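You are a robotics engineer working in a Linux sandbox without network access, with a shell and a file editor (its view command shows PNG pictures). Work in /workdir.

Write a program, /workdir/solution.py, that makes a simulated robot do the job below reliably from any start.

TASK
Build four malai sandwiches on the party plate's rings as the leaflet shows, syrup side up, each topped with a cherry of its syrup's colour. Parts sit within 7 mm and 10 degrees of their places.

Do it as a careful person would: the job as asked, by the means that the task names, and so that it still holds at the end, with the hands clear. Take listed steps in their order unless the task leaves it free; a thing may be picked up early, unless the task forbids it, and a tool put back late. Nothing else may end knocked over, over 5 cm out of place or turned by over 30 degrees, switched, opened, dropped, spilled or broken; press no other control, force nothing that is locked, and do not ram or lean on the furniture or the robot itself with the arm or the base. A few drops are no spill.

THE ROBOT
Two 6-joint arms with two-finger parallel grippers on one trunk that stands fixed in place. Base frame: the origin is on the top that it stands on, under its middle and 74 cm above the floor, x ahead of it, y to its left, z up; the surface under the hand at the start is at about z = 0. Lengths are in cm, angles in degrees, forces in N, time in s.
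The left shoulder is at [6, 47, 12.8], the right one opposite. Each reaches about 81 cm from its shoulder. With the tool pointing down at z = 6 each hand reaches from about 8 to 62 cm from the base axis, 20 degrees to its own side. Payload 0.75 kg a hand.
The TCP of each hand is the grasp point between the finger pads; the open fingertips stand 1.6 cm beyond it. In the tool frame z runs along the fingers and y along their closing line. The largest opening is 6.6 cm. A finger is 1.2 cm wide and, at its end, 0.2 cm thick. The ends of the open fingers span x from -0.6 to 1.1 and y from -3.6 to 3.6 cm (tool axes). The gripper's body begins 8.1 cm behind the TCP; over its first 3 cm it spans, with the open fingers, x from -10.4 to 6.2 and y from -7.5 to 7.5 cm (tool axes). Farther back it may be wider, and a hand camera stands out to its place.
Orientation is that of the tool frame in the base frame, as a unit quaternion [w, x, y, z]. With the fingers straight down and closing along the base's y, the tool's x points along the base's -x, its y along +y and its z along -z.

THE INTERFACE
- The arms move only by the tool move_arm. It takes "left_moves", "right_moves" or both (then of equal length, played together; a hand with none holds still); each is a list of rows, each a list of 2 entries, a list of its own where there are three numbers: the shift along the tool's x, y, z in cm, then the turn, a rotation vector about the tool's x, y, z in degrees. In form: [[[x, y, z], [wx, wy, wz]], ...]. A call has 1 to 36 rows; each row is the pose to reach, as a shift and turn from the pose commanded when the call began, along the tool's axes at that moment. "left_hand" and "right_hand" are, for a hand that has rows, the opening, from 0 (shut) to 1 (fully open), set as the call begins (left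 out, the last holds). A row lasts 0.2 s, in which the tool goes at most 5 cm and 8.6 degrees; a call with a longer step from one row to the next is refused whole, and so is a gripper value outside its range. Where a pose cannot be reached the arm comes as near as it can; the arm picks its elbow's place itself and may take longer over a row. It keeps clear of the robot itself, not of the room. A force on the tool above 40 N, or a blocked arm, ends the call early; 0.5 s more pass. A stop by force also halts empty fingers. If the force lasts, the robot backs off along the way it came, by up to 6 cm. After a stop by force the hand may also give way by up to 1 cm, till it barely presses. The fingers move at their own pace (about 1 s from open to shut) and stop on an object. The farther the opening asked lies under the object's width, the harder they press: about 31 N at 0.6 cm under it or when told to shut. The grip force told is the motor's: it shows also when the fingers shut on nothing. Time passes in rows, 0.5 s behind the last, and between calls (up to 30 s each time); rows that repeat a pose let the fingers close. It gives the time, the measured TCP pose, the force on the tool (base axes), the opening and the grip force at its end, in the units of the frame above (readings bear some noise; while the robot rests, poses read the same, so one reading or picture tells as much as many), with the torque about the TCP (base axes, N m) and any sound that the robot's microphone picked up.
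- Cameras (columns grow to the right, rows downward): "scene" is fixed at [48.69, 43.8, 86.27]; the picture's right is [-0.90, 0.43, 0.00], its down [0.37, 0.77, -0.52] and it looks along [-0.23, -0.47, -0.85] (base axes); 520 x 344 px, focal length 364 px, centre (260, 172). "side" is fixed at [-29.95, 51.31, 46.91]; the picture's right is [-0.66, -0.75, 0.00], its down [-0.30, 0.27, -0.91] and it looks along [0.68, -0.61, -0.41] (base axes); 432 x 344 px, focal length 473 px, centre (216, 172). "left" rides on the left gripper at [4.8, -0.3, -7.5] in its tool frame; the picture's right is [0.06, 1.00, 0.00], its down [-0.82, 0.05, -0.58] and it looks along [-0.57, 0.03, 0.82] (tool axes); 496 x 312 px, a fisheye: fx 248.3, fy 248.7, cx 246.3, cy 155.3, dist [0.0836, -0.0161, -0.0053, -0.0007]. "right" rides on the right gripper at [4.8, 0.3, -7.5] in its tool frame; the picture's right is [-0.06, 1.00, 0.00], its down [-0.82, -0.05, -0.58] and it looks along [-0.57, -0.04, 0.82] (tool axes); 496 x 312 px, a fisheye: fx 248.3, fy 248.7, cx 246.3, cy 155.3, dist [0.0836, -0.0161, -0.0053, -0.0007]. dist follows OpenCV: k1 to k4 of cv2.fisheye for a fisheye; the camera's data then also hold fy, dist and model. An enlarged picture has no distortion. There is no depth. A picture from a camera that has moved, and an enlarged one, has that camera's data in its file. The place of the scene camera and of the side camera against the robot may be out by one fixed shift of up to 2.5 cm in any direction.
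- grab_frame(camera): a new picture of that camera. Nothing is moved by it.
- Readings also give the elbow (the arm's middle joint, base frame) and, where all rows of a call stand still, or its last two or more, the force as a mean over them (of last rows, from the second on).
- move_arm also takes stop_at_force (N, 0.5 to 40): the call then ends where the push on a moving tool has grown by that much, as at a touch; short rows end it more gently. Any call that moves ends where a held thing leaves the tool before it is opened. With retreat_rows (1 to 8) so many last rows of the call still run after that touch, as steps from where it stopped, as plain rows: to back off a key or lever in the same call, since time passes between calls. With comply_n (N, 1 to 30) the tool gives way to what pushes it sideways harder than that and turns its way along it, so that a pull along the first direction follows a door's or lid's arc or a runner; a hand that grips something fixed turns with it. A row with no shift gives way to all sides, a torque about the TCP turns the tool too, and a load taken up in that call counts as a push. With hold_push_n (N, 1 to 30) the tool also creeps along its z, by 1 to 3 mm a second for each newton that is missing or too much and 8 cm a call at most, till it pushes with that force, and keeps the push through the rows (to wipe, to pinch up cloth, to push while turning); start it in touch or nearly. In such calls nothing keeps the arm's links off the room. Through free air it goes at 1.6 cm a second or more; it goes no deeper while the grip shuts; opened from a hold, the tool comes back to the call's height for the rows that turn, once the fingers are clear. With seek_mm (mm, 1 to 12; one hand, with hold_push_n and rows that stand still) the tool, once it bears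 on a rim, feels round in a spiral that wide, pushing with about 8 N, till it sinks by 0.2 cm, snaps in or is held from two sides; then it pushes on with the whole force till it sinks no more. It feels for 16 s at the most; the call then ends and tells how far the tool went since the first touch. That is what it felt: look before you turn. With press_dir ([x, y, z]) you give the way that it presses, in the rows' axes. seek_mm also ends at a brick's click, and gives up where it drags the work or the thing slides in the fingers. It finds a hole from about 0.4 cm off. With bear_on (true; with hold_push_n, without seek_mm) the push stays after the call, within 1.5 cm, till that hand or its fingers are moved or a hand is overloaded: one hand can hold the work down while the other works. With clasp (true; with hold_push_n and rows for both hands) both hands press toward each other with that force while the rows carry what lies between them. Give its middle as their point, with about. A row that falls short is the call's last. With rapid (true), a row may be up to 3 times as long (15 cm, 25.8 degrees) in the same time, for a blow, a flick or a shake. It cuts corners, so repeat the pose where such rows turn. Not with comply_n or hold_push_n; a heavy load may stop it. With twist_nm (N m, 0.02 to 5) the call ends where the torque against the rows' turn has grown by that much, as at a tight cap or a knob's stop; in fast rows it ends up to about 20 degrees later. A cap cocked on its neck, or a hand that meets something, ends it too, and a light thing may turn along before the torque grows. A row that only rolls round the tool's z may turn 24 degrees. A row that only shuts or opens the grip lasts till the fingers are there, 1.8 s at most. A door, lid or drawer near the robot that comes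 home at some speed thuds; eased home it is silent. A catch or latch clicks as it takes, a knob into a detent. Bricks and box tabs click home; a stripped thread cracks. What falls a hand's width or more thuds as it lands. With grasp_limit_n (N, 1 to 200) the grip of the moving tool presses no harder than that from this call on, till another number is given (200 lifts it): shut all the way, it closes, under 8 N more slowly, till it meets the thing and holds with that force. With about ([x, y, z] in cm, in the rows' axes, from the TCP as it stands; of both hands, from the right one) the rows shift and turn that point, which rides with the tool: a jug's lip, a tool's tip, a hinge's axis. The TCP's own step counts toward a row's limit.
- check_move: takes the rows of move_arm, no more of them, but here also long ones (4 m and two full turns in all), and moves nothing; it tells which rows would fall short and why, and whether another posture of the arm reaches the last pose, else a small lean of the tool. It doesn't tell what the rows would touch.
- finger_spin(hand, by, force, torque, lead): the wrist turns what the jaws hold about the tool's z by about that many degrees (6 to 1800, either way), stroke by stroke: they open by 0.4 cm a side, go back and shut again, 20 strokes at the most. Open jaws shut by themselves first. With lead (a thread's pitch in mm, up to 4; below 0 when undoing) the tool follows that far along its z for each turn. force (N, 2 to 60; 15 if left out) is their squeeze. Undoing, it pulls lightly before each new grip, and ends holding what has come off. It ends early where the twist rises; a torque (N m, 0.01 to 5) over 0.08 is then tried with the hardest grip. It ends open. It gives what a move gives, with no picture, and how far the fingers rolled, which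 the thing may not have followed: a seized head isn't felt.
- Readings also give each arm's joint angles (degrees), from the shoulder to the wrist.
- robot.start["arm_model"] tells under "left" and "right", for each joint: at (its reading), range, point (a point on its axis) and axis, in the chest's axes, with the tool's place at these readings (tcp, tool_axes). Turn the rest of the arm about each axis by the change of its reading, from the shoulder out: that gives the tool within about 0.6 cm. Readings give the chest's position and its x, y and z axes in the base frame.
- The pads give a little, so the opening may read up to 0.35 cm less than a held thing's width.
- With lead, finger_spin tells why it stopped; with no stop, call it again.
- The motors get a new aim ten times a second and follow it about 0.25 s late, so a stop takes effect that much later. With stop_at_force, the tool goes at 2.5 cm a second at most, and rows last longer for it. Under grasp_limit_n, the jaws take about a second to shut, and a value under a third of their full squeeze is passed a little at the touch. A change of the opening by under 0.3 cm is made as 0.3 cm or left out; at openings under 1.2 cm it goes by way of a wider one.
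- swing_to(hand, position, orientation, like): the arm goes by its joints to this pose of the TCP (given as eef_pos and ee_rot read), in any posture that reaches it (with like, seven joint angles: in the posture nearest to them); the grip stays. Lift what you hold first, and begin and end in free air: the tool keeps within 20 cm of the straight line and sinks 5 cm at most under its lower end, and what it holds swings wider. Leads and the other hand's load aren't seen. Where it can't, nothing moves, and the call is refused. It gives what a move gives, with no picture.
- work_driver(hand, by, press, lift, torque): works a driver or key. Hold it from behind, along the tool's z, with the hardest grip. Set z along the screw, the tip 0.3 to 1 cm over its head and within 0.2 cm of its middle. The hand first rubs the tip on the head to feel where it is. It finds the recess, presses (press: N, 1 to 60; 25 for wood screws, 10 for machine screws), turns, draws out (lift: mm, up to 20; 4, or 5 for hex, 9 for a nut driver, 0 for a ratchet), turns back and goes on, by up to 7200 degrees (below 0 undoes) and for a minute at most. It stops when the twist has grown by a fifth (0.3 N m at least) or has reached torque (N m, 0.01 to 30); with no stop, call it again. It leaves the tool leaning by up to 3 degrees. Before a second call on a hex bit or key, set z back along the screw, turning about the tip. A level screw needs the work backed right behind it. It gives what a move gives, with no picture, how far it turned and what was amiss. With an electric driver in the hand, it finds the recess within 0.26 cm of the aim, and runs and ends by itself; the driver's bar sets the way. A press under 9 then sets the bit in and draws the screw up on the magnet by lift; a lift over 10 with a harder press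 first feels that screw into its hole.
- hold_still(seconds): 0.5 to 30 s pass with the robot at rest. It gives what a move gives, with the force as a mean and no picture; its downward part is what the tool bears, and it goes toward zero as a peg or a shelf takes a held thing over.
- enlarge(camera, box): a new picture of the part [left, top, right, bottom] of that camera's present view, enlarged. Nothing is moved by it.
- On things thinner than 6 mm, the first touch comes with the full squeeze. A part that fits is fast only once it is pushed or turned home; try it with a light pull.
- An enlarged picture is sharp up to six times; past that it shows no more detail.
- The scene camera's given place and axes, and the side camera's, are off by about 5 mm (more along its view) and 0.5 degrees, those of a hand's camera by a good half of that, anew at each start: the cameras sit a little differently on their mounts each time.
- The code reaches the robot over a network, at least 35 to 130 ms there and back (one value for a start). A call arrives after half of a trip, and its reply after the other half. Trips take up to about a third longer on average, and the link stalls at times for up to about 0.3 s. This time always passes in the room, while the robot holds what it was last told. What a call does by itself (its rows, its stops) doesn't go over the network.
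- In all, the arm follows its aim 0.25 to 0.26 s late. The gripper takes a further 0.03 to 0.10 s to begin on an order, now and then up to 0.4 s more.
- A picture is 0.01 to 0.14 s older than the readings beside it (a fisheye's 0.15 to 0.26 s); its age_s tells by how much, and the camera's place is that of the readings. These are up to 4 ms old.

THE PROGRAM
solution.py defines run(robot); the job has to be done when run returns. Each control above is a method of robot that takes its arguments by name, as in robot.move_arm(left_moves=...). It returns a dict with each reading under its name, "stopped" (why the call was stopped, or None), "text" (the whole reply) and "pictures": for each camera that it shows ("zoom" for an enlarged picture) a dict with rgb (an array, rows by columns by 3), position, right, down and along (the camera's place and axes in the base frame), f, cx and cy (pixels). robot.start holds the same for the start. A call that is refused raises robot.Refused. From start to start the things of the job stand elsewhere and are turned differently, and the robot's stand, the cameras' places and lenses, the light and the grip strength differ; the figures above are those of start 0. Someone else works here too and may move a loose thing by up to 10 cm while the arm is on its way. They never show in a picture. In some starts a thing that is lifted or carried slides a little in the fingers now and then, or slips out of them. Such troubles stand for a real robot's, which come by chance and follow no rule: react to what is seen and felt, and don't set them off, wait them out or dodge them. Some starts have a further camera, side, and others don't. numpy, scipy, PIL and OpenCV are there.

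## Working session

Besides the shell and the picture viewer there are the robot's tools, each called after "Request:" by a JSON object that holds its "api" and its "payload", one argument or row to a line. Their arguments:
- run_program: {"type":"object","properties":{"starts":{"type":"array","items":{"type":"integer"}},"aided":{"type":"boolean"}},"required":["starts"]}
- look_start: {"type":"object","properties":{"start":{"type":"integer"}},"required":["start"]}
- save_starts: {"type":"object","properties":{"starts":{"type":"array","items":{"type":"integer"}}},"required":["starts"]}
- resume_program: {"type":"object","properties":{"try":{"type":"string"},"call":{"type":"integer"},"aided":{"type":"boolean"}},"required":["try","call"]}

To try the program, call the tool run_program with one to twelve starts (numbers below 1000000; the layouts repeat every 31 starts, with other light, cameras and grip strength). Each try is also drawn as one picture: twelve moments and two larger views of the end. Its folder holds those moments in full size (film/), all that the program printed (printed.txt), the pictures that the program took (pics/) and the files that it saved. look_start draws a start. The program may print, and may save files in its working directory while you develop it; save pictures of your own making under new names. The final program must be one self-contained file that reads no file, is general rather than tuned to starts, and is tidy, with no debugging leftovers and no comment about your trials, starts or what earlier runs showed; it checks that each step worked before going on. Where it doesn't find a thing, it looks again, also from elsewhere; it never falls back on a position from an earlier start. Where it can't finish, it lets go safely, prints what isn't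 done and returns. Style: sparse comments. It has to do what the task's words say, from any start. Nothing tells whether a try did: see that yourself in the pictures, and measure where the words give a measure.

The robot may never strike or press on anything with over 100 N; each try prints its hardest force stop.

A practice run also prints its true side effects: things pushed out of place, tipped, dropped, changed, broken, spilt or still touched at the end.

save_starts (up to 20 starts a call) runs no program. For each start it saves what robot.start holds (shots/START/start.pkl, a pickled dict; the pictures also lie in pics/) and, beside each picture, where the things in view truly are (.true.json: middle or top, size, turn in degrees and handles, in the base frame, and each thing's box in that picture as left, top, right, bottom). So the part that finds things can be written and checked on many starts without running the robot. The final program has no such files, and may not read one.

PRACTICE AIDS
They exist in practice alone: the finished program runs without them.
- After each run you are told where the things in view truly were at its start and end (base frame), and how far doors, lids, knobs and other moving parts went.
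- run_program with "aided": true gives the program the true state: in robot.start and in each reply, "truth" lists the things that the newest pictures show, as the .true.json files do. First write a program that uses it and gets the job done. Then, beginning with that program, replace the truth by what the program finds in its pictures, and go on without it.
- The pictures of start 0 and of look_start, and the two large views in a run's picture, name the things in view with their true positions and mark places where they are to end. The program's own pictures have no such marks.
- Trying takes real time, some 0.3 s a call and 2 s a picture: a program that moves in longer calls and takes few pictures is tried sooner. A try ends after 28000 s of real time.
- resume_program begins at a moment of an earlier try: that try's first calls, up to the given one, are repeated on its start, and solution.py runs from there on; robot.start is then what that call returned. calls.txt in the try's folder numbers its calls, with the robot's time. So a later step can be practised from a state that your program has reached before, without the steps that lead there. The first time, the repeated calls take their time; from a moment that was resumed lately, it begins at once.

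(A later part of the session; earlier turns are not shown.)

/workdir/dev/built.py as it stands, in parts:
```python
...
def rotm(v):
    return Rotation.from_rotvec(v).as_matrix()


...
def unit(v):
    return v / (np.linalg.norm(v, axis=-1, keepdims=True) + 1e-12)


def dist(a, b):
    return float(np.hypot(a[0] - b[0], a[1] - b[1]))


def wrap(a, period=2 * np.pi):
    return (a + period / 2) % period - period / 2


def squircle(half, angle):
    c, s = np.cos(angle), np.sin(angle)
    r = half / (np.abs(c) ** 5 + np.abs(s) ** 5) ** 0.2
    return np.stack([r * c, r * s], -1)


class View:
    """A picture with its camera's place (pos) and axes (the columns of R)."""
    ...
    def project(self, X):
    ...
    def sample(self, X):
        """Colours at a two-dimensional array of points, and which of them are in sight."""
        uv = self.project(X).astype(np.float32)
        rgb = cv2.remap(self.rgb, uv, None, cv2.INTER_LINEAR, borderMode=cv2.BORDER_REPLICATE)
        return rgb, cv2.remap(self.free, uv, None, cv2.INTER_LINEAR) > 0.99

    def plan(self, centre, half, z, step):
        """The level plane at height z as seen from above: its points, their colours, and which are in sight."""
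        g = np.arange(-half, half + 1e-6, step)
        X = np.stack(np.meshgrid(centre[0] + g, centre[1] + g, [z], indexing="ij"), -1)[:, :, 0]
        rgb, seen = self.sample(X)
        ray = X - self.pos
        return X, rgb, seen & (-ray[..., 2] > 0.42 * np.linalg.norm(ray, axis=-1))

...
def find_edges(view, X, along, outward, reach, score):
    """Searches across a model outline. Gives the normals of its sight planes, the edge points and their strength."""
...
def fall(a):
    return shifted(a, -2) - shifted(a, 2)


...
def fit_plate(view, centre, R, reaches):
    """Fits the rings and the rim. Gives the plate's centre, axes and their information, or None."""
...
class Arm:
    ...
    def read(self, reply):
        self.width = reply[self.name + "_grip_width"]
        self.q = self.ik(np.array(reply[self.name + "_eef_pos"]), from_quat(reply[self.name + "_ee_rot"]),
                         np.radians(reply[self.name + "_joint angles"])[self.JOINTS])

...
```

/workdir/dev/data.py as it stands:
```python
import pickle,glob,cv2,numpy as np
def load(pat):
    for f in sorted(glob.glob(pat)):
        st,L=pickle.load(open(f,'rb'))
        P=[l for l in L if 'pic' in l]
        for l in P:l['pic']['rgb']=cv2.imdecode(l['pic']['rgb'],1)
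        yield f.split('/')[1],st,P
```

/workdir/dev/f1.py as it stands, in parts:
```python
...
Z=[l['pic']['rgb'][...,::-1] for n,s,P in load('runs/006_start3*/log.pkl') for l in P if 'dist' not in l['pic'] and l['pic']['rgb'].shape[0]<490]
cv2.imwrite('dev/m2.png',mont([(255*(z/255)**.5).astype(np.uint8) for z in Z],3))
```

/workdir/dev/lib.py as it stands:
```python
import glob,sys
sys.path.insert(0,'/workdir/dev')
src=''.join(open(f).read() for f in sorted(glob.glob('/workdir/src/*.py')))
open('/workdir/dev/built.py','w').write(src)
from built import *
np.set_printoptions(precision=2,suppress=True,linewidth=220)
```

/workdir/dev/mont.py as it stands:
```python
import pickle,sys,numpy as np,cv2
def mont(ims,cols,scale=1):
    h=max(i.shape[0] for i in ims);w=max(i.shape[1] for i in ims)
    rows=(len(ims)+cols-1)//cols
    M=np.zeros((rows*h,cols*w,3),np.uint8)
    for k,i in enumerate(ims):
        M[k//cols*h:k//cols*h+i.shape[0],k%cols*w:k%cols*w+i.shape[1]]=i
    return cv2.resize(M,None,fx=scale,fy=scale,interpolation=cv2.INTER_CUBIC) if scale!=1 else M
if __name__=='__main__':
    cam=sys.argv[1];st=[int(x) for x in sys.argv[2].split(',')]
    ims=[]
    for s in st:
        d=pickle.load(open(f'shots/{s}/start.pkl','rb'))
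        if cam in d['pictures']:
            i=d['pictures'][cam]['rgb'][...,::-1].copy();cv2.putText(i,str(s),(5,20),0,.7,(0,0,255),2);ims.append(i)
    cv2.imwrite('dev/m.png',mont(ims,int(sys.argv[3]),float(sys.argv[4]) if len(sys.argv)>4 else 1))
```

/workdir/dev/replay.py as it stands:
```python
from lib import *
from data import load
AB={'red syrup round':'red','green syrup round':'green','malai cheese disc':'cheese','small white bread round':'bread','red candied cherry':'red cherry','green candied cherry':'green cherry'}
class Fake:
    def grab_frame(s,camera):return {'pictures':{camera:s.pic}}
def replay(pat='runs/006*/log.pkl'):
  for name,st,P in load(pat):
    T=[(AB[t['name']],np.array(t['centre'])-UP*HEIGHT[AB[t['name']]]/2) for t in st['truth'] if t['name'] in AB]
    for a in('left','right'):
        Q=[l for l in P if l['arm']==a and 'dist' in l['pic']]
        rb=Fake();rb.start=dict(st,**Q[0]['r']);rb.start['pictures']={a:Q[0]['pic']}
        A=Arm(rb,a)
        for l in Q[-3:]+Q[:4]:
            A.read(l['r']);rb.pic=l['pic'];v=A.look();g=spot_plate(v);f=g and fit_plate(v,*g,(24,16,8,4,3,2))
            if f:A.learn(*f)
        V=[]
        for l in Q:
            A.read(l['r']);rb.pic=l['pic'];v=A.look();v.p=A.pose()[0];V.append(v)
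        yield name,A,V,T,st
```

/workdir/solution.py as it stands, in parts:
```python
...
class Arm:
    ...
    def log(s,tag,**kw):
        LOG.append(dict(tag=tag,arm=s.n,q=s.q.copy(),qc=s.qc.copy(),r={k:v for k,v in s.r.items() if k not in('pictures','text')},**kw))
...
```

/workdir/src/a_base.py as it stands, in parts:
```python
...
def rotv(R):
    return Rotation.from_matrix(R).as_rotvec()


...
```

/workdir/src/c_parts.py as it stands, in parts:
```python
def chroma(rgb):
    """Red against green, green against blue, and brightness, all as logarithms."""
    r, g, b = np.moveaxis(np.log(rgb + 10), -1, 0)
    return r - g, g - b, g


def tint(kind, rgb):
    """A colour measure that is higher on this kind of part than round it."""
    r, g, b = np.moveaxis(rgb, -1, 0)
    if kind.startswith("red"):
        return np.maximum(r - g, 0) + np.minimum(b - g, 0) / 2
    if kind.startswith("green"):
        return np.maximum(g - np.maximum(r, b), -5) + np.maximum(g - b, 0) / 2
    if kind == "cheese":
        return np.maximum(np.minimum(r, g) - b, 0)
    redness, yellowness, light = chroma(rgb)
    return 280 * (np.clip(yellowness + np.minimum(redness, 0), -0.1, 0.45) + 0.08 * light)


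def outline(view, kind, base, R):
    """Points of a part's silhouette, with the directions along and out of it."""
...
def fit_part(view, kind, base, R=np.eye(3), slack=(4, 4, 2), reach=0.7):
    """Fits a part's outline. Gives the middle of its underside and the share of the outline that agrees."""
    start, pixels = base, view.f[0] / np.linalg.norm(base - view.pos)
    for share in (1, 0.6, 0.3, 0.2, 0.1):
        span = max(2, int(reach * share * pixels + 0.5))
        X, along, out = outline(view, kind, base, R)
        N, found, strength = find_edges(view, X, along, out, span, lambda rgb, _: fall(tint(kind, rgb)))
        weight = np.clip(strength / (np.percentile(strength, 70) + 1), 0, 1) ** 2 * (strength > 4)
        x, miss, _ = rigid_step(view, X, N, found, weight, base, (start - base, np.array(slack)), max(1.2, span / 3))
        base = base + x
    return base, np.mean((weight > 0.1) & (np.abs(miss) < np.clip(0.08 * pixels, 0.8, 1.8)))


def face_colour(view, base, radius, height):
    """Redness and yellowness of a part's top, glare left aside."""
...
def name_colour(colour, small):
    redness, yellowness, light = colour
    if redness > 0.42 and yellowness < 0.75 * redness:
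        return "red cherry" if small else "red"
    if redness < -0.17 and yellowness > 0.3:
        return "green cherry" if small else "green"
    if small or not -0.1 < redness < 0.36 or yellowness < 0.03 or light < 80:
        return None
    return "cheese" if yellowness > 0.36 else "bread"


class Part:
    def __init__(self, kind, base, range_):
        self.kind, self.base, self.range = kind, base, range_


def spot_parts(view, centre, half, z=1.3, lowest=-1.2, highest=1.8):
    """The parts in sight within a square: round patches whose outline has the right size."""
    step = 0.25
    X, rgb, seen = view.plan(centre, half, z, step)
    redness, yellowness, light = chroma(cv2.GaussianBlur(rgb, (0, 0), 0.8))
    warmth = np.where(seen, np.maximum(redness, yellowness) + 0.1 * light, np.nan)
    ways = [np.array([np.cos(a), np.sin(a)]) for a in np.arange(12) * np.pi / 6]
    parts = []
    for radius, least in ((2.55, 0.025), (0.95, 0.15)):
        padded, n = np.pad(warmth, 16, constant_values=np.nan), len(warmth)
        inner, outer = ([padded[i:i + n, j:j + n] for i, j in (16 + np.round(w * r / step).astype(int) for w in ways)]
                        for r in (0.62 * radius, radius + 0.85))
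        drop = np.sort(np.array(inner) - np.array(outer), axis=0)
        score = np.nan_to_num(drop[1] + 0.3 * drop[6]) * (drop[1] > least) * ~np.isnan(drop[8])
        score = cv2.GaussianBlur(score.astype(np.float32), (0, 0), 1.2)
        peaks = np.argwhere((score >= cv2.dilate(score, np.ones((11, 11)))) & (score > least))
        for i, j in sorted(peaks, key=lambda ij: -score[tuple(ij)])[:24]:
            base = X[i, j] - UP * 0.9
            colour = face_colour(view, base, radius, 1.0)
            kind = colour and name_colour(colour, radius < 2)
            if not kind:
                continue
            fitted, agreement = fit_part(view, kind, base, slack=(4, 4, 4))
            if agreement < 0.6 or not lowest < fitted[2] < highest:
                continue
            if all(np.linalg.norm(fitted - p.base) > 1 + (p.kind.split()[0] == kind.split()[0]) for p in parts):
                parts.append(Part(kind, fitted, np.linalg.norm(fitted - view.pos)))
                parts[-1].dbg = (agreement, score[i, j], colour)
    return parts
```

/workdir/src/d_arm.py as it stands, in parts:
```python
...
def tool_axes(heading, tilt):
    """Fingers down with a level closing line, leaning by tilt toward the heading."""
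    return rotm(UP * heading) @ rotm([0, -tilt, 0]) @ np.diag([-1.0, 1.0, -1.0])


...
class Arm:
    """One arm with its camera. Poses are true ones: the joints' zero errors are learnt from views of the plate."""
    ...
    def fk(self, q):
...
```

View /workdir/dev/m.png

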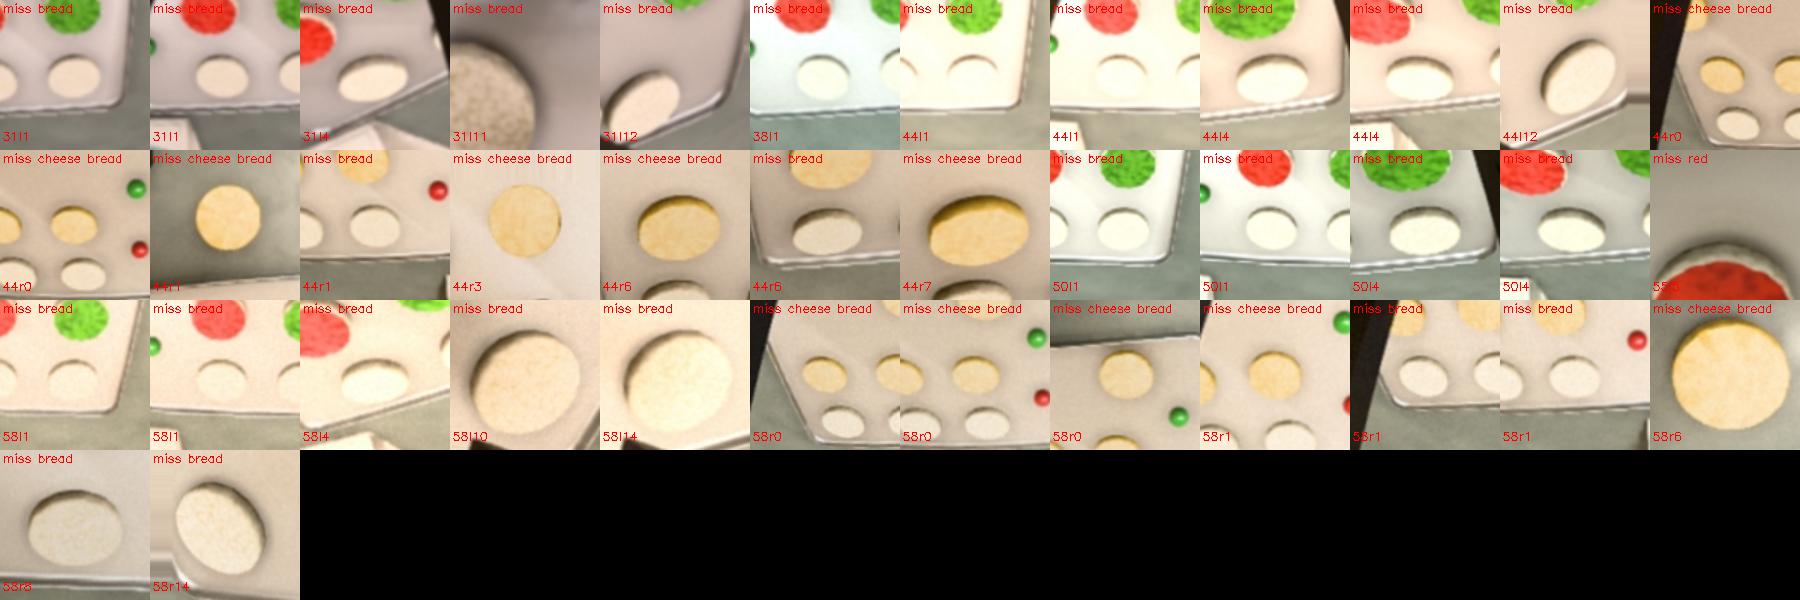

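```bash
cd /workdir; python - <<'E'
s=open('src/c_parts.py').read()
s=s.replace('''def tint(kind, rgb):
    """A colour measure that is higher on this kind of part than round it."""''','''def tint(kind, rgb, top_edge):
    """A colour measure that is higher on this kind of part than round it. Bread's top is also brighter."""''')
s=s.replace('0.45) + 0.08 * light)','0.45) + 0.5 * top_edge * light)')
s=s.replace('''        N, found, strength = find_edges(view, X, along, out, span, lambda rgb, _: fall(tint(kind, rgb)))
        weight = np.clip(strength / (np.percentile(strength, 70) + 1), 0, 1) ** 2 * (strength > 4)''','''        top_edge = np.clip(0.5 + 4 * (unit(X - view.pos) * out).sum(1), 0, 1)[:, None]
        N, found, strength = find_edges(view, X, along, out, span, lambda rgb, _: fall(tint(kind, rgb, top_edge)))
        weight = np.clip(strength / (np.percentile(strength, 40) + 3), 0, 1) ** 2 * (strength > 3)''')
s=s.replace('''    warmth = np.where(seen, np.maximum(redness, yellowness) + 0.1 * light, np.nan)
''','''    warmth, light = np.maximum(redness, yellowness), np.where(seen, light, np.nan)
''')
s=s.replace('''    for radius, least in ((2.55, 0.025), (0.95, 0.15)):
        padded, n = np.pad(warmth, 16, constant_values=np.nan), len(warmth)''','''    for radius, gap, shine, least in ((2.55, 0.85, 0.1, 0.02), (2.55, 0.5, 0.7, 0.01), (0.95, 0.85, 0.1, 0.15)):
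        padded, n = np.pad(warmth + shine * light, 16, constant_values=np.nan), len(warmth)''')
s=s.replace('radius + 0.85))','radius + gap))')
open('src/c_parts.py','w').write(s)
E
python dev/f8.py | grep -v "green cherry \[ [56]"
cat > dev/f9.py <<'E'
from replay import *
D=[]
for name,A,V,T,st in replay():
    for v in V:
        for k,c in T:
            if k not in('cheese','bread'):continue
            b,ag=fit_part(v,k,c,slack=(1,1,.1));col=face_colour(v,b,2.55,1)
            if col and ag>.7:
                a=np.arange(40)*np.pi/20;rgb,s=v.sample((b+np.c_[3.6*np.cos(a),3.6*np.sin(a),0*a+.6])[None]);r,y,l=chroma(rgb[s]);D.append((k,*col,np.median(y),np.linalg.norm(b-v.pos)))
im=np.full((700,1500,3),255,np.uint8)
for y in np.arange(0,.7,.1):cv2.line(im,(0,int(650-y*1000)),(1500,int(650-y*1000)),(220,220,220),1)
for x in (100,150,200,250):
    for o in(0,750):cv2.line(im,(o+(x-90)*4,0),(o+(x-90)*4,700),(220,220,220),1)
for d in D:
    for o,y in((0,d[2]),(750,d[2]-d[4])):cv2.circle(im,(int(o+(d[3]-90)*4),int(650-y*1000)),4 if d[5]<20 else 2,(0,160,255) if d[0]=='cheese' else (0,0,0),-1)
cv2.imwrite('dev/m2.png',im)
E
python dev/f9.py
```

```text
FP 31 left 11 bread [43.61 26.24  0.24] 0.61 0.08 [  0.14   0.17 182.43]
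FP 31 left 12 bread [43.92 26.03  0.32] 0.67 0.19 [  0.11   0.11 235.65]
FP 55 left 5 red [29.2  27.59  0.37] 0.95 1.21 [ 1.22  0.63 57.47]
FP 55 left 6 red [29.08 27.63  0.35] 0.77 1.04 [ 1.2   0.48 67.31]
FP 55 left 7 red [29.13 27.76  0.35] 0.97 1.12 [ 1.25  0.58 66.62]
red [63, 62, 62] z [-0.93 -0.83 -0.28  0.04  0.05] ag [0.94 0.94 1.  ]
red cherry [118, 118, 118] z [-3.49 -3.08 -0.83  0.07  0.1 ] ag [0.74 0.92 1.  ]
green [59, 59, 59] z [-1.16 -1.06 -0.28  0.02  0.07] ag [0.91 0.94 1.  ]
green cherry [62, 62, 62] z [-3.99 -3.67 -1.09 -0.05 -0.02] ag [0.75 0.82 1.  ]
bread [214, 207, 207] z [-1.63 -1.45 -0.01  0.79  2.21] ag [0.77 0.88 0.98]
cheese [134, 134, 123] z [-2.13 -1.81 -0.05  0.62  0.9 ] ag [0.85 0.97 1.  ]
0.06924352990953546 19
```

View /workdir/dev/m2.png

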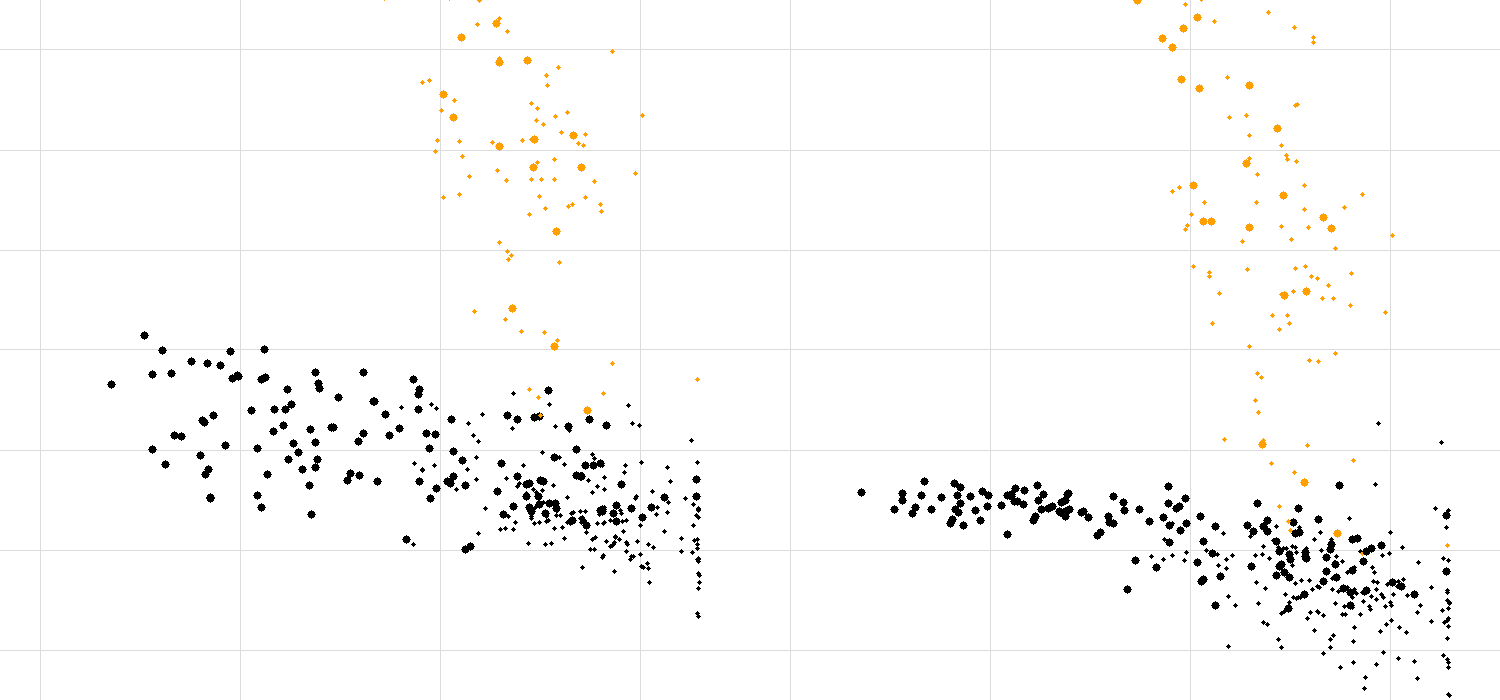

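```bash
cd /workdir; cat > dev/f9.py <<'E'
from replay import *
from mont import mont
D=[];ims=[]
for name,A,V,T,st in replay():
    W=[]
    for v in V[-3:]:
        f=fit_plate(v,np.r_[A.state[7:9],0],rotm(UP*A.state[9]),(8,4,3,2))
        if f:
            a=np.arange(80)*np.pi/40;rgb,s=v.sample((f[0]+np.c_[squircle(11.3,a),0*a+1.68]@f[1].T)[None]);W.append(np.median(rgb[s],0))
    W=np.median(W,0);wr,wy,_=chroma(W);o={}
    for v in V:
        for k,c in T:
            if k not in('cheese','bread'):continue
            b,ag=fit_part(v,k,c,slack=(1,1,.1));col=face_colour(v,b,2.55,1)
            if col and ag>.7:
                D.append((k,col[0]-wr,col[1]-wy,col[2],np.linalg.norm(b-v.pos)));o.setdefault(k,[]).append(col[0]+col[1]-wr-wy)
                if k=='cheese' and col[1]<.33:ims.append(cv2.getRectSubPix(v.rgb,(140,140),tuple(v.project(b+UP).tolist())).astype(np.uint8)[...,::-1])
    print(name,A.name,W,{k:np.percentile(x,[0,10,50,90,100]) for k,x in o.items()})
im=np.full((700,1500,3),255,np.uint8)
for y in np.arange(0,.7,.1):cv2.line(im,(0,int(650-y*1000)),(1500,int(650-y*1000)),(220,220,220),1)
for x in (100,150,200,250):
    for o in(0,750):cv2.line(im,(o+(x-90)*4,0),(o+(x-90)*4,700),(220,220,220),1)
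for d in D:
    for o,y in((0,d[2]),(750,d[2]+d[1])):cv2.circle(im,(int(o+(d[3]-90)*4),int(650-y*1000)),4 if d[4]<20 else 2,(0,160,255) if d[0]=='cheese' else (0,0,0),-1)
im[:140,:140*min(len(ims),10)]=np.hstack(ims[:10])
cv2.imwrite('dev/m2.png',im)
E
python dev/f9.py
```

```text
006_start31 left [249.69 233.72 234.47] {'bread': array([0.13, 0.14, 0.18, 0.25, 0.26]), 'cheese': array([0.65, 0.66, 0.67, 0.69, 0.7 ])}
006_start31 right [225.58 240.89 250.66] {'cheese': array([0.65, 0.67, 0.89, 1.24, 1.38]), 'bread': array([0.15, 0.17, 0.21, 0.29, 0.34])}
006_start36 left [228.1  224.89 215.66] {'bread': array([0.08, 0.13, 0.2 , 0.29, 0.34]), 'cheese': array([0.61, 0.61, 0.61, 0.61, 0.61])}
006_start36 right [224.38 225.38 224.97] {'cheese': array([0.58, 0.59, 0.82, 1.24, 1.44]), 'bread': array([0.11, 0.17, 0.22, 0.29, 0.37])}
006_start38 left [238.2  253.95 254.55] {'bread': array([0.1 , 0.14, 0.19, 0.25, 0.29]), 'cheese': array([0.53, 0.53, 0.54, 0.54, 0.54])}
006_start38 right [253.06 245.34 226.56] {'cheese': array([0.45, 0.53, 0.74, 1.27, 1.38]), 'bread': array([0.08, 0.16, 0.22, 0.29, 0.31])}
006_start44 left [254.16 254.64 254.49] {'bread': array([0.06, 0.08, 0.27, 0.41, 0.42]), 'cheese': array([0.27, 0.27, 0.27, 0.27, 0.27])}
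006_start44 right [250.2  241.18 232.4 ] {'cheese': array([0.4 , 0.42, 0.63, 1.26, 1.43]), 'bread': array([0.09, 0.14, 0.21, 0.34, 0.4 ])}
006_start50 left [252.41 254.92 254.37] {'bread': array([0.1 , 0.11, 0.17, 0.28, 0.29]), 'cheese': array([0.57, 0.57, 0.57, 0.57, 0.57])}
006_start50 right [254.22 252.88 238.44] {'cheese': array([0.56, 0.62, 0.97, 1.29, 1.53]), 'bread': array([0.08, 0.18, 0.31, 0.4 , 0.43])}
006_start55 left [235.02 235.84 230.4 ] {'bread': array([0.15, 0.15, 0.2 , 0.28, 0.29]), 'cheese': array([0.64, 0.64, 0.64, 0.64, 0.64])}
006_start55 right [208.85 214.17 211.69] {'cheese': array([0.61, 0.64, 0.9 , 1.3 , 1.45]), 'bread': array([0.15, 0.18, 0.22, 0.3 , 0.37])}
006_start58 left [254.16 246.85 235.79] {'bread': array([0.06, 0.08, 0.15, 0.36, 0.37]), 'cheese': array([0.31, 0.31, 0.31, 0.31, 0.31])}
006_start58 right [237.73 235.16 232.5 ] {'cheese': array([0.33, 0.34, 0.57, 1.16, 1.31]), 'bread': array([0.1 , 0.13, 0.21, 0.34, 0.39])}
006_start61 left [241.15 241.41 243.56] {'bread': array([0.08, 0.12, 0.2 , 0.27, 0.29]), 'cheese': array([0.56, 0.56, 0.56, 0.56, 0.56])}
006_start61 right [238.   237.44 237.53] {'cheese': array([0.54, 0.58, 0.79, 1.18, 1.37]), 'bread': array([0.12, 0.14, 0.18, 0.25, 0.3 ])}
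```

View /workdir/dev/m2.png

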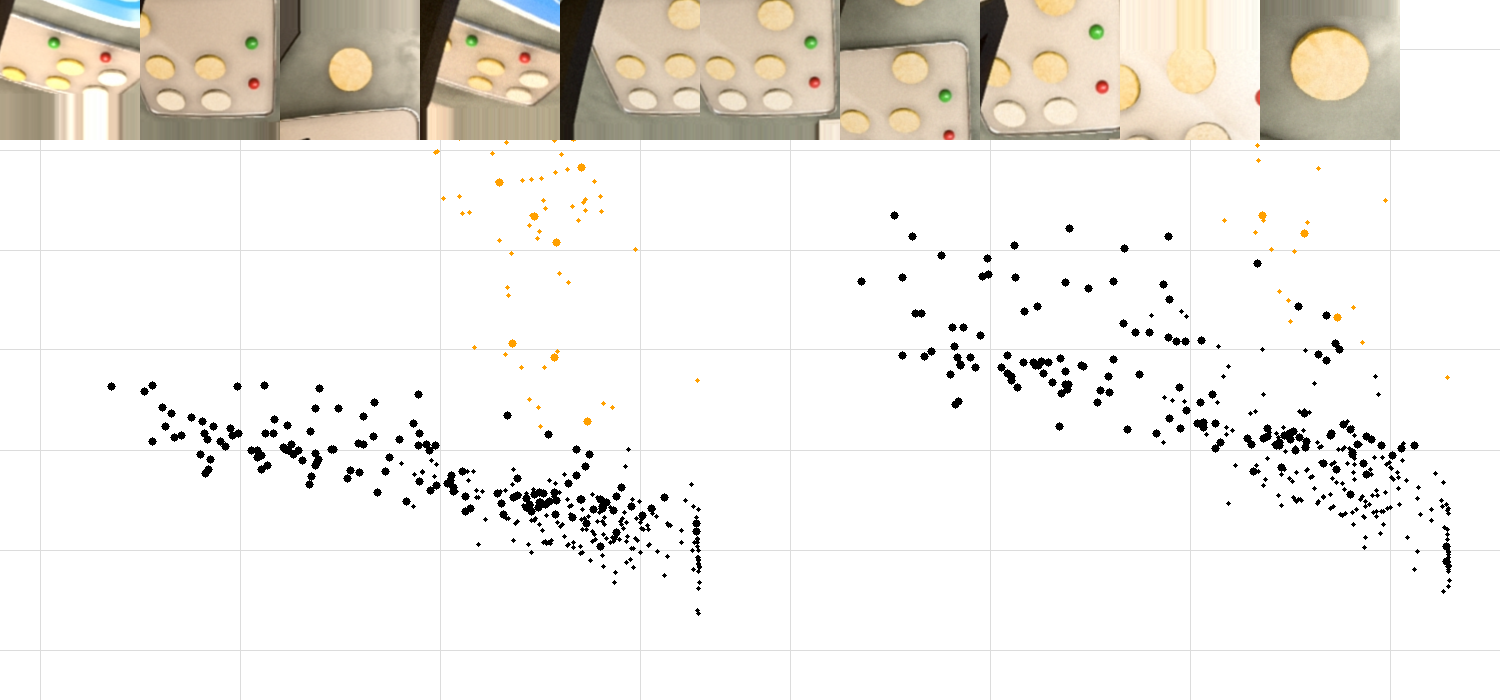

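```bash
cd /workdir; cat > dev/f10.py <<'E'
from replay import *
from mont import mont
import pickle,json,glob
ims=[]
for name,A,V,T,st in replay('runs/006_start[46]*/log.pkl'):
    if A.name!='right':continue
    for v in (V[1],V[2],V[4],V[6]):
        X,rgb,s=v.plan((30,-37),17,.8,.08);ims.append(rgb[::-1,::-1,::-1].astype(np.uint8))
for s in (28,13,1,14,25,12,16,22):
    d=pickle.load(open(f'shots/{s}/start.pkl','rb'));v=View(d['pictures']['scene'])
    X,rgb,_=v.plan((30,-35),17,.8,.08);ims.append(rgb[::-1,::-1,::-1].astype(np.uint8).copy());cv2.putText(ims[-1],str(s),(5,20),0,.7,(0,0,255),2)
cv2.imwrite('dev/m.png',mont(ims,4))
E
python dev/f10.py
```

```text
(no output)
```

View /workdir/dev/m.png

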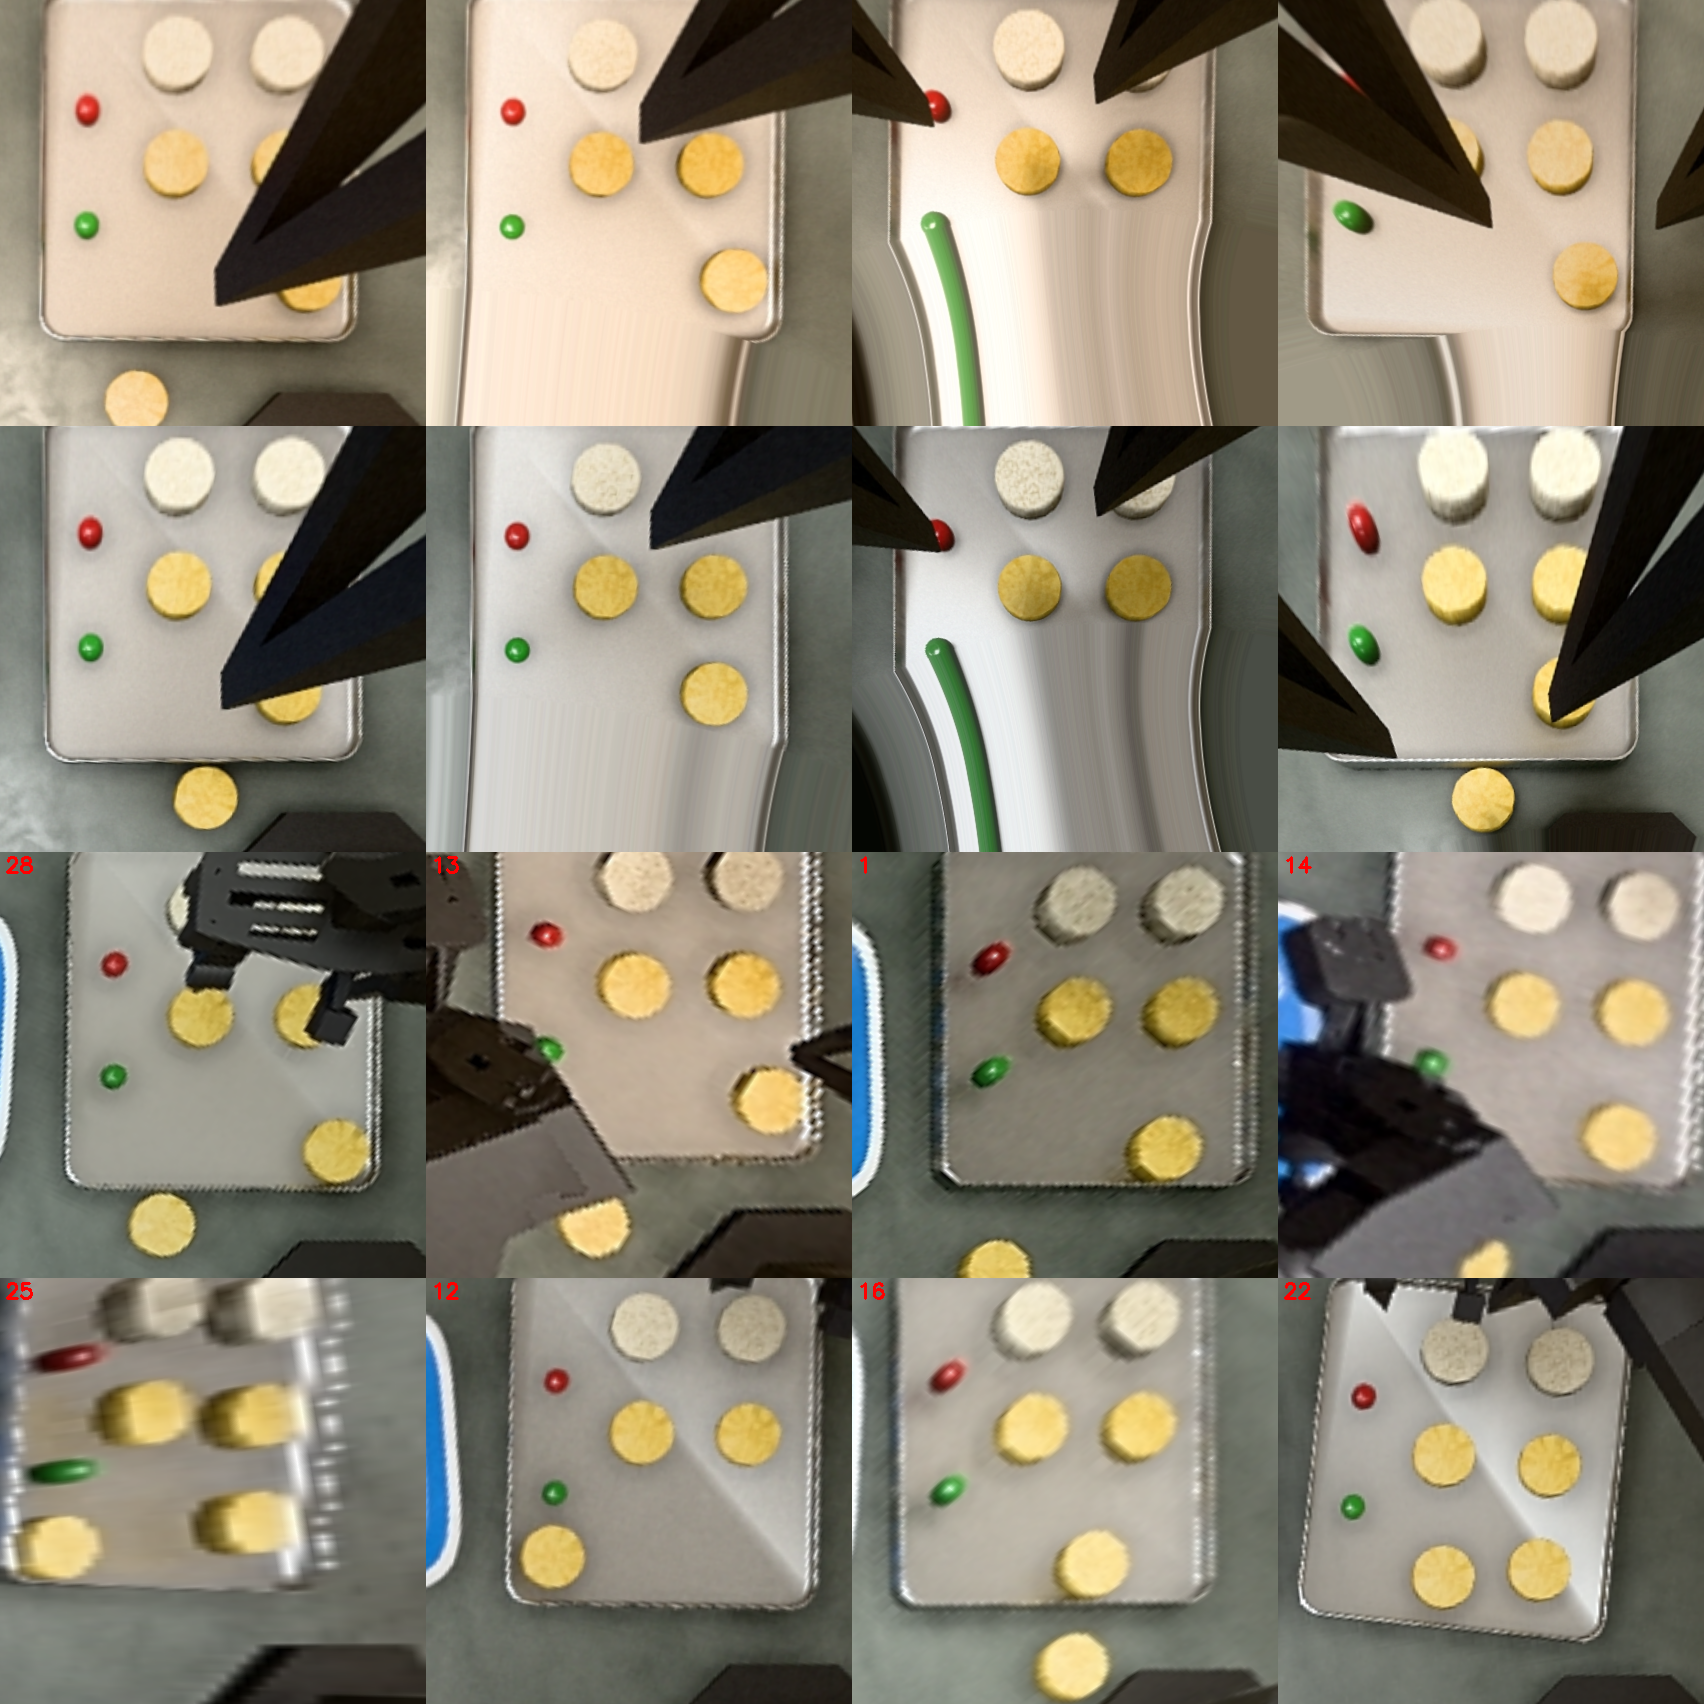

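```bash
cd /workdir; cp solution.py dev/collect.py; cat src/a_base.py src/b_view.py src/c_parts.py src/d_arm.py > solution.py; cat >> solution.py <<'E'
def run(robot):
    A=Arm(robot,'right');p0,R0,_=A.fk(A.q)
    def rows(p,R):return [(R0.T@(np.array(p)-p0)).tolist(),np.degrees(rotv(R0.T@R)).tolist()]
    seen=set()
    for P in([16.6,-37.6,2],[17.4,-36.4,2],[14.2,-30.5,2],[3.8,-29.2,2]):
        print(P)
        for t in(-25,-15,-5,5,15):
            o=''
            for h in range(-45,136,15):
                R=tool_axes(np.radians(h),np.radians(t))
                r=robot.check_move(right_moves=[rows([25,-30,14],R),rows(np.array(P)-R[:,2]*7,R),rows(P,R)])
                v=r.get('right hand would fall short');o+='x' if v else '.'
                key=r['text'][-60:]
                if len(seen)<4 and bool(v) not in seen:seen.add(bool(v));print(r)
            print('%4d'%t,o)
E
```

```text
(no output)
```

Request:
{"api": "run_program", "payload": {
  "starts": [16]
}}

```text
start 16: the program ran to its end; ended at 10 s after 260 calls; force stops 0; side effects: none; picture: runs/007_start16/film.png
truly, at the start (base frame, cm): party plate middle [33.3, -7.4, 0.9], turned -93.0 degrees; red syrup round middle [24.7, 26.7, 1.0], turned -86.0 degrees; malai cheese disc middle [24.5, -38.6, 0.9], turned 86.0 degrees; small white bread round middle [41.7, 28.0, 1.0], turned -86.0 degrees; red candied cherry middle [29.4, 11.4, 1.2], turned -86.0 degrees; green syrup round middle [33.2, 27.3, 1.0], turned -86.0 degrees; malai cheese disc middle [35.4, -42.3, 0.9], turned -89.0 degrees; small white bread round middle [42.3, 19.4, 1.0], turned -86.0 degrees; green candied cherry middle [38.4, 12.1, 1.2], turned -86.0 degrees; red syrup round middle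 [33.8, 18.8, 1.0], turned -86.0 degrees; malai cheese disc middle [35.3, -33.7, 0.9], turned -89.0 degrees; small white bread round middle [43.9, -42.2, 1.0], turned -89.0 degrees; red candied cherry middle [39.2, -26.6, 1.2], turned -89.0 degrees; green syrup round middle [25.4, 18.1, 1.0], turned -86.0 degrees; malai cheese disc middle [16.6, -37.6, 0.5], turned -9.0 degrees; small white bread round middle [43.8, -33.6, 1.0], turned -89.0 degrees
truly, at the end (base frame, cm): party plate middle [33.3, -7.4, 0.9], turned -93.0 degrees; red syrup round middle [24.7, 26.7, 1.0], turned -86.0 degrees; malai cheese disc middle [24.5, -38.6, 0.9], turned 86.0 degrees; small white bread round middle [41.7, 28.0, 1.0], turned -86.0 degrees; red candied cherry middle [29.4, 11.4, 1.2], turned -86.0 degrees; green syrup round middle [33.2, 27.3, 1.0], turned -86.0 degrees; malai cheese disc middle [35.4, -42.3, 0.9], turned -89.0 degrees; small white bread round middle [42.3, 19.4, 1.0], turned -86.0 degrees; green candied cherry middle [38.4, 12.1, 1.2], turned -86.0 degrees; red syrup round middle [33.8, 18.8, 1.0], turned -86.0 degrees; malai cheese disc middle [35.3, -33.7, 0.9], turned -89.0 degrees; small white bread round middle [43.9, -42.2, 1.0], turned -89.0 degrees; red candied cherry middle [39.2, -26.6, 1.2], turned -89.0 degrees; green syrup round middle [25.4, 18.1, 1.0], turned -86.0 degrees; malai cheese disc middle [16.6, -37.6, 0.5], turned -9.0 degrees; small white bread round middle [43.8, -33.6, 1.0], turned -89.0 degrees
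[16.6, -37.6, 2]
{'stopped': None, 'text': "right hand would fall short: row 2, 3 (row 2: the arm would meet the robot's body; short by 0.9 cm and 0.0 degrees; no clear posture reaches the last pose from here)", 'right hand would fall short': "row 2, 3 (row 2: the arm would meet the robot's body; short by 0.9 cm and 0.0 degrees; no clear posture reaches the last pose from here)", 'pictures': {}}
{'stopped': None, 'text': 'every row is in reach', 'every row is in reach': '', 'pictures': {}}
 -25 xxxx.....xxxx
 -15 xxxx.....xxxx
  -5 xxxxx...xxxxx
   5 xxxxxx.xxxxxx
  15 xxxxxxxxxxxxx
[17.4, -36.4, 2]
 -25 xxx.......xxx
 -15 xxxx.....xxxx
  -5 xxxx.....xxxx
   5 xxxxx...xxxxx
  15 xxxxxxxxxxxxx
[14.2, -30.5, 2]
 -25 x............
 -15 .............
  -5 .............
   5 .............
  15 .............
[3.8, -29.2, 2]
 -25 xxx..........
 -15 xxx..........
  -5 .x...........
   5 .....x.......
  15 ....xxx.xxxxx
```

```bash
cd /workdir; python - <<'E'
s=open('src/c_parts.py').read()
s=s.replace('''    return "cheese" if yellowness > 0.36 else "bread"


class Part:
    def __init__(self, kind, base, range_):
        self.kind, self.base, self.range = kind, base, range_
''','''    return "cheese" if yellowness > np.interp(light, [150, 210], [0.43, 0.31]) else "bread"


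def crowding(view, part, headings):
    """How much stands where the fingertips would come down, judged by sharp edges round the part."""
    X, _, out = outline(view, part.kind, part.base, np.eye(3))
    gaps = np.arange(0.35, 1.6, 0.08)
    Y = X[:, None] + out[:, None] * gaps[:, None]
    light = [np.log(view.sample(Y + d)[0] + 10) for d in np.array([[1, 0, 0], [-1, 0, 0], [0, 1, 0], [0, -1, 0]]) * 0.09]
    edge = np.hypot(light[0] - light[1], light[2] - light[3]).max(-1) * view.sample(Y)[1]
    near = (np.clip((edge - 0.07) / 0.15, 0, 1) * np.interp(gaps, [0.35, 1.0, 1.6], [1, 0.6, 0.05])).max(1)
    near = near + np.roll(near, len(near) // 2)
    off = wrap(headings[:, None] + np.pi / 2 - np.arctan2(out[:, 1], out[:, 0]))
    weight = np.exp(-(off * (RADIUS[part.kind] + 0.6) / 0.9) ** 2)
    return weight @ near / weight.sum(1)


class Part:
    """A part that lies somewhere: base is the middle of its underside, doubt how far its height may be out."""

    def __init__(self, kind, base, doubt, shaded):
        self.kind, self.base, self.doubt, self.shaded = kind, base, doubt, shaded
        self.failures = 0
''')
a=s.index('            fitted, agreement = fit_part(view, kind, base, slack=(4, 4, 4))')
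s=s[:a]+'''            base, agreement = fit_part(view, kind, base, slack=(4, 4, 4))
            ray = base - view.pos
            doubt = 0.1 + 0.002 * (ray @ ray) / radius
            if agreement < 0.6 or not -0.5 - doubt < base[2] < z + 1.2 + doubt:
                continue
            if doubt > 0.45 and base[2] < 0.5 + doubt:
                base = base + ray * (0.4 - base[2]) / ray[2]
            colour = face_colour(view, base, radius, 1.0) or colour
            kind = name_colour(colour, radius < 2)
            if kind and all(dist(base, p.base) > (2 if p.kind.split()[0] == kind.split()[0] or radius > 2 else 0) for p in parts):
                parts.append(Part(kind, base, doubt, colour[2] < 190))
    return parts


'''
s=s.replace('def spot_parts(view, centre, half, z=1.3, lowest=-1.2, highest=1.8):','def spot_parts(view, centre, half, z=1.3):')
open('src/c_parts.py','w').write(s)
E
cat > dev/f11.py <<'E'
from replay import *
from mont import mont
ims=[]
for name,A,V,T,st in replay():
    for i in range(4,16,2):
        k,c=min(T,key=lambda t:dist(t[1],V[i+1].p));v=V[i]
        Ps=[p for p in spot_parts(v,c,8) if dist(p.base,c)<2]
        if not Ps:print('none',name,k);continue
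        if A.name=='left' and i not in(8,12):continue
        p=Ps[0];H=np.arange(72)*np.pi/36;cr=crowding(v,p,H)
        X,rgb,s=v.plan(p.base,6,p.base[2]+.7,.06);im=rgb[::-1,::-1,::-1].astype(np.uint8).copy()
        for h,x in zip(H,cr):
            d=np.array([-np.cos(h),np.sin(h)])*-1;d=np.array([-np.sin(h+np.pi/2),-np.cos(h+np.pi/2)]);r0=(RADIUS[k]+1.6)/.06
            cv2.line(im,tuple((100+d*r0).astype(int).tolist()),tuple((100+d*(r0+30*x)).astype(int).tolist()),(255,0,0),1)
        ims.append(im)
cv2.imwrite('dev/m.png',mont(ims[:63],9))
E
python dev/f11.py
```

```text
none 006_start58 cheese
```

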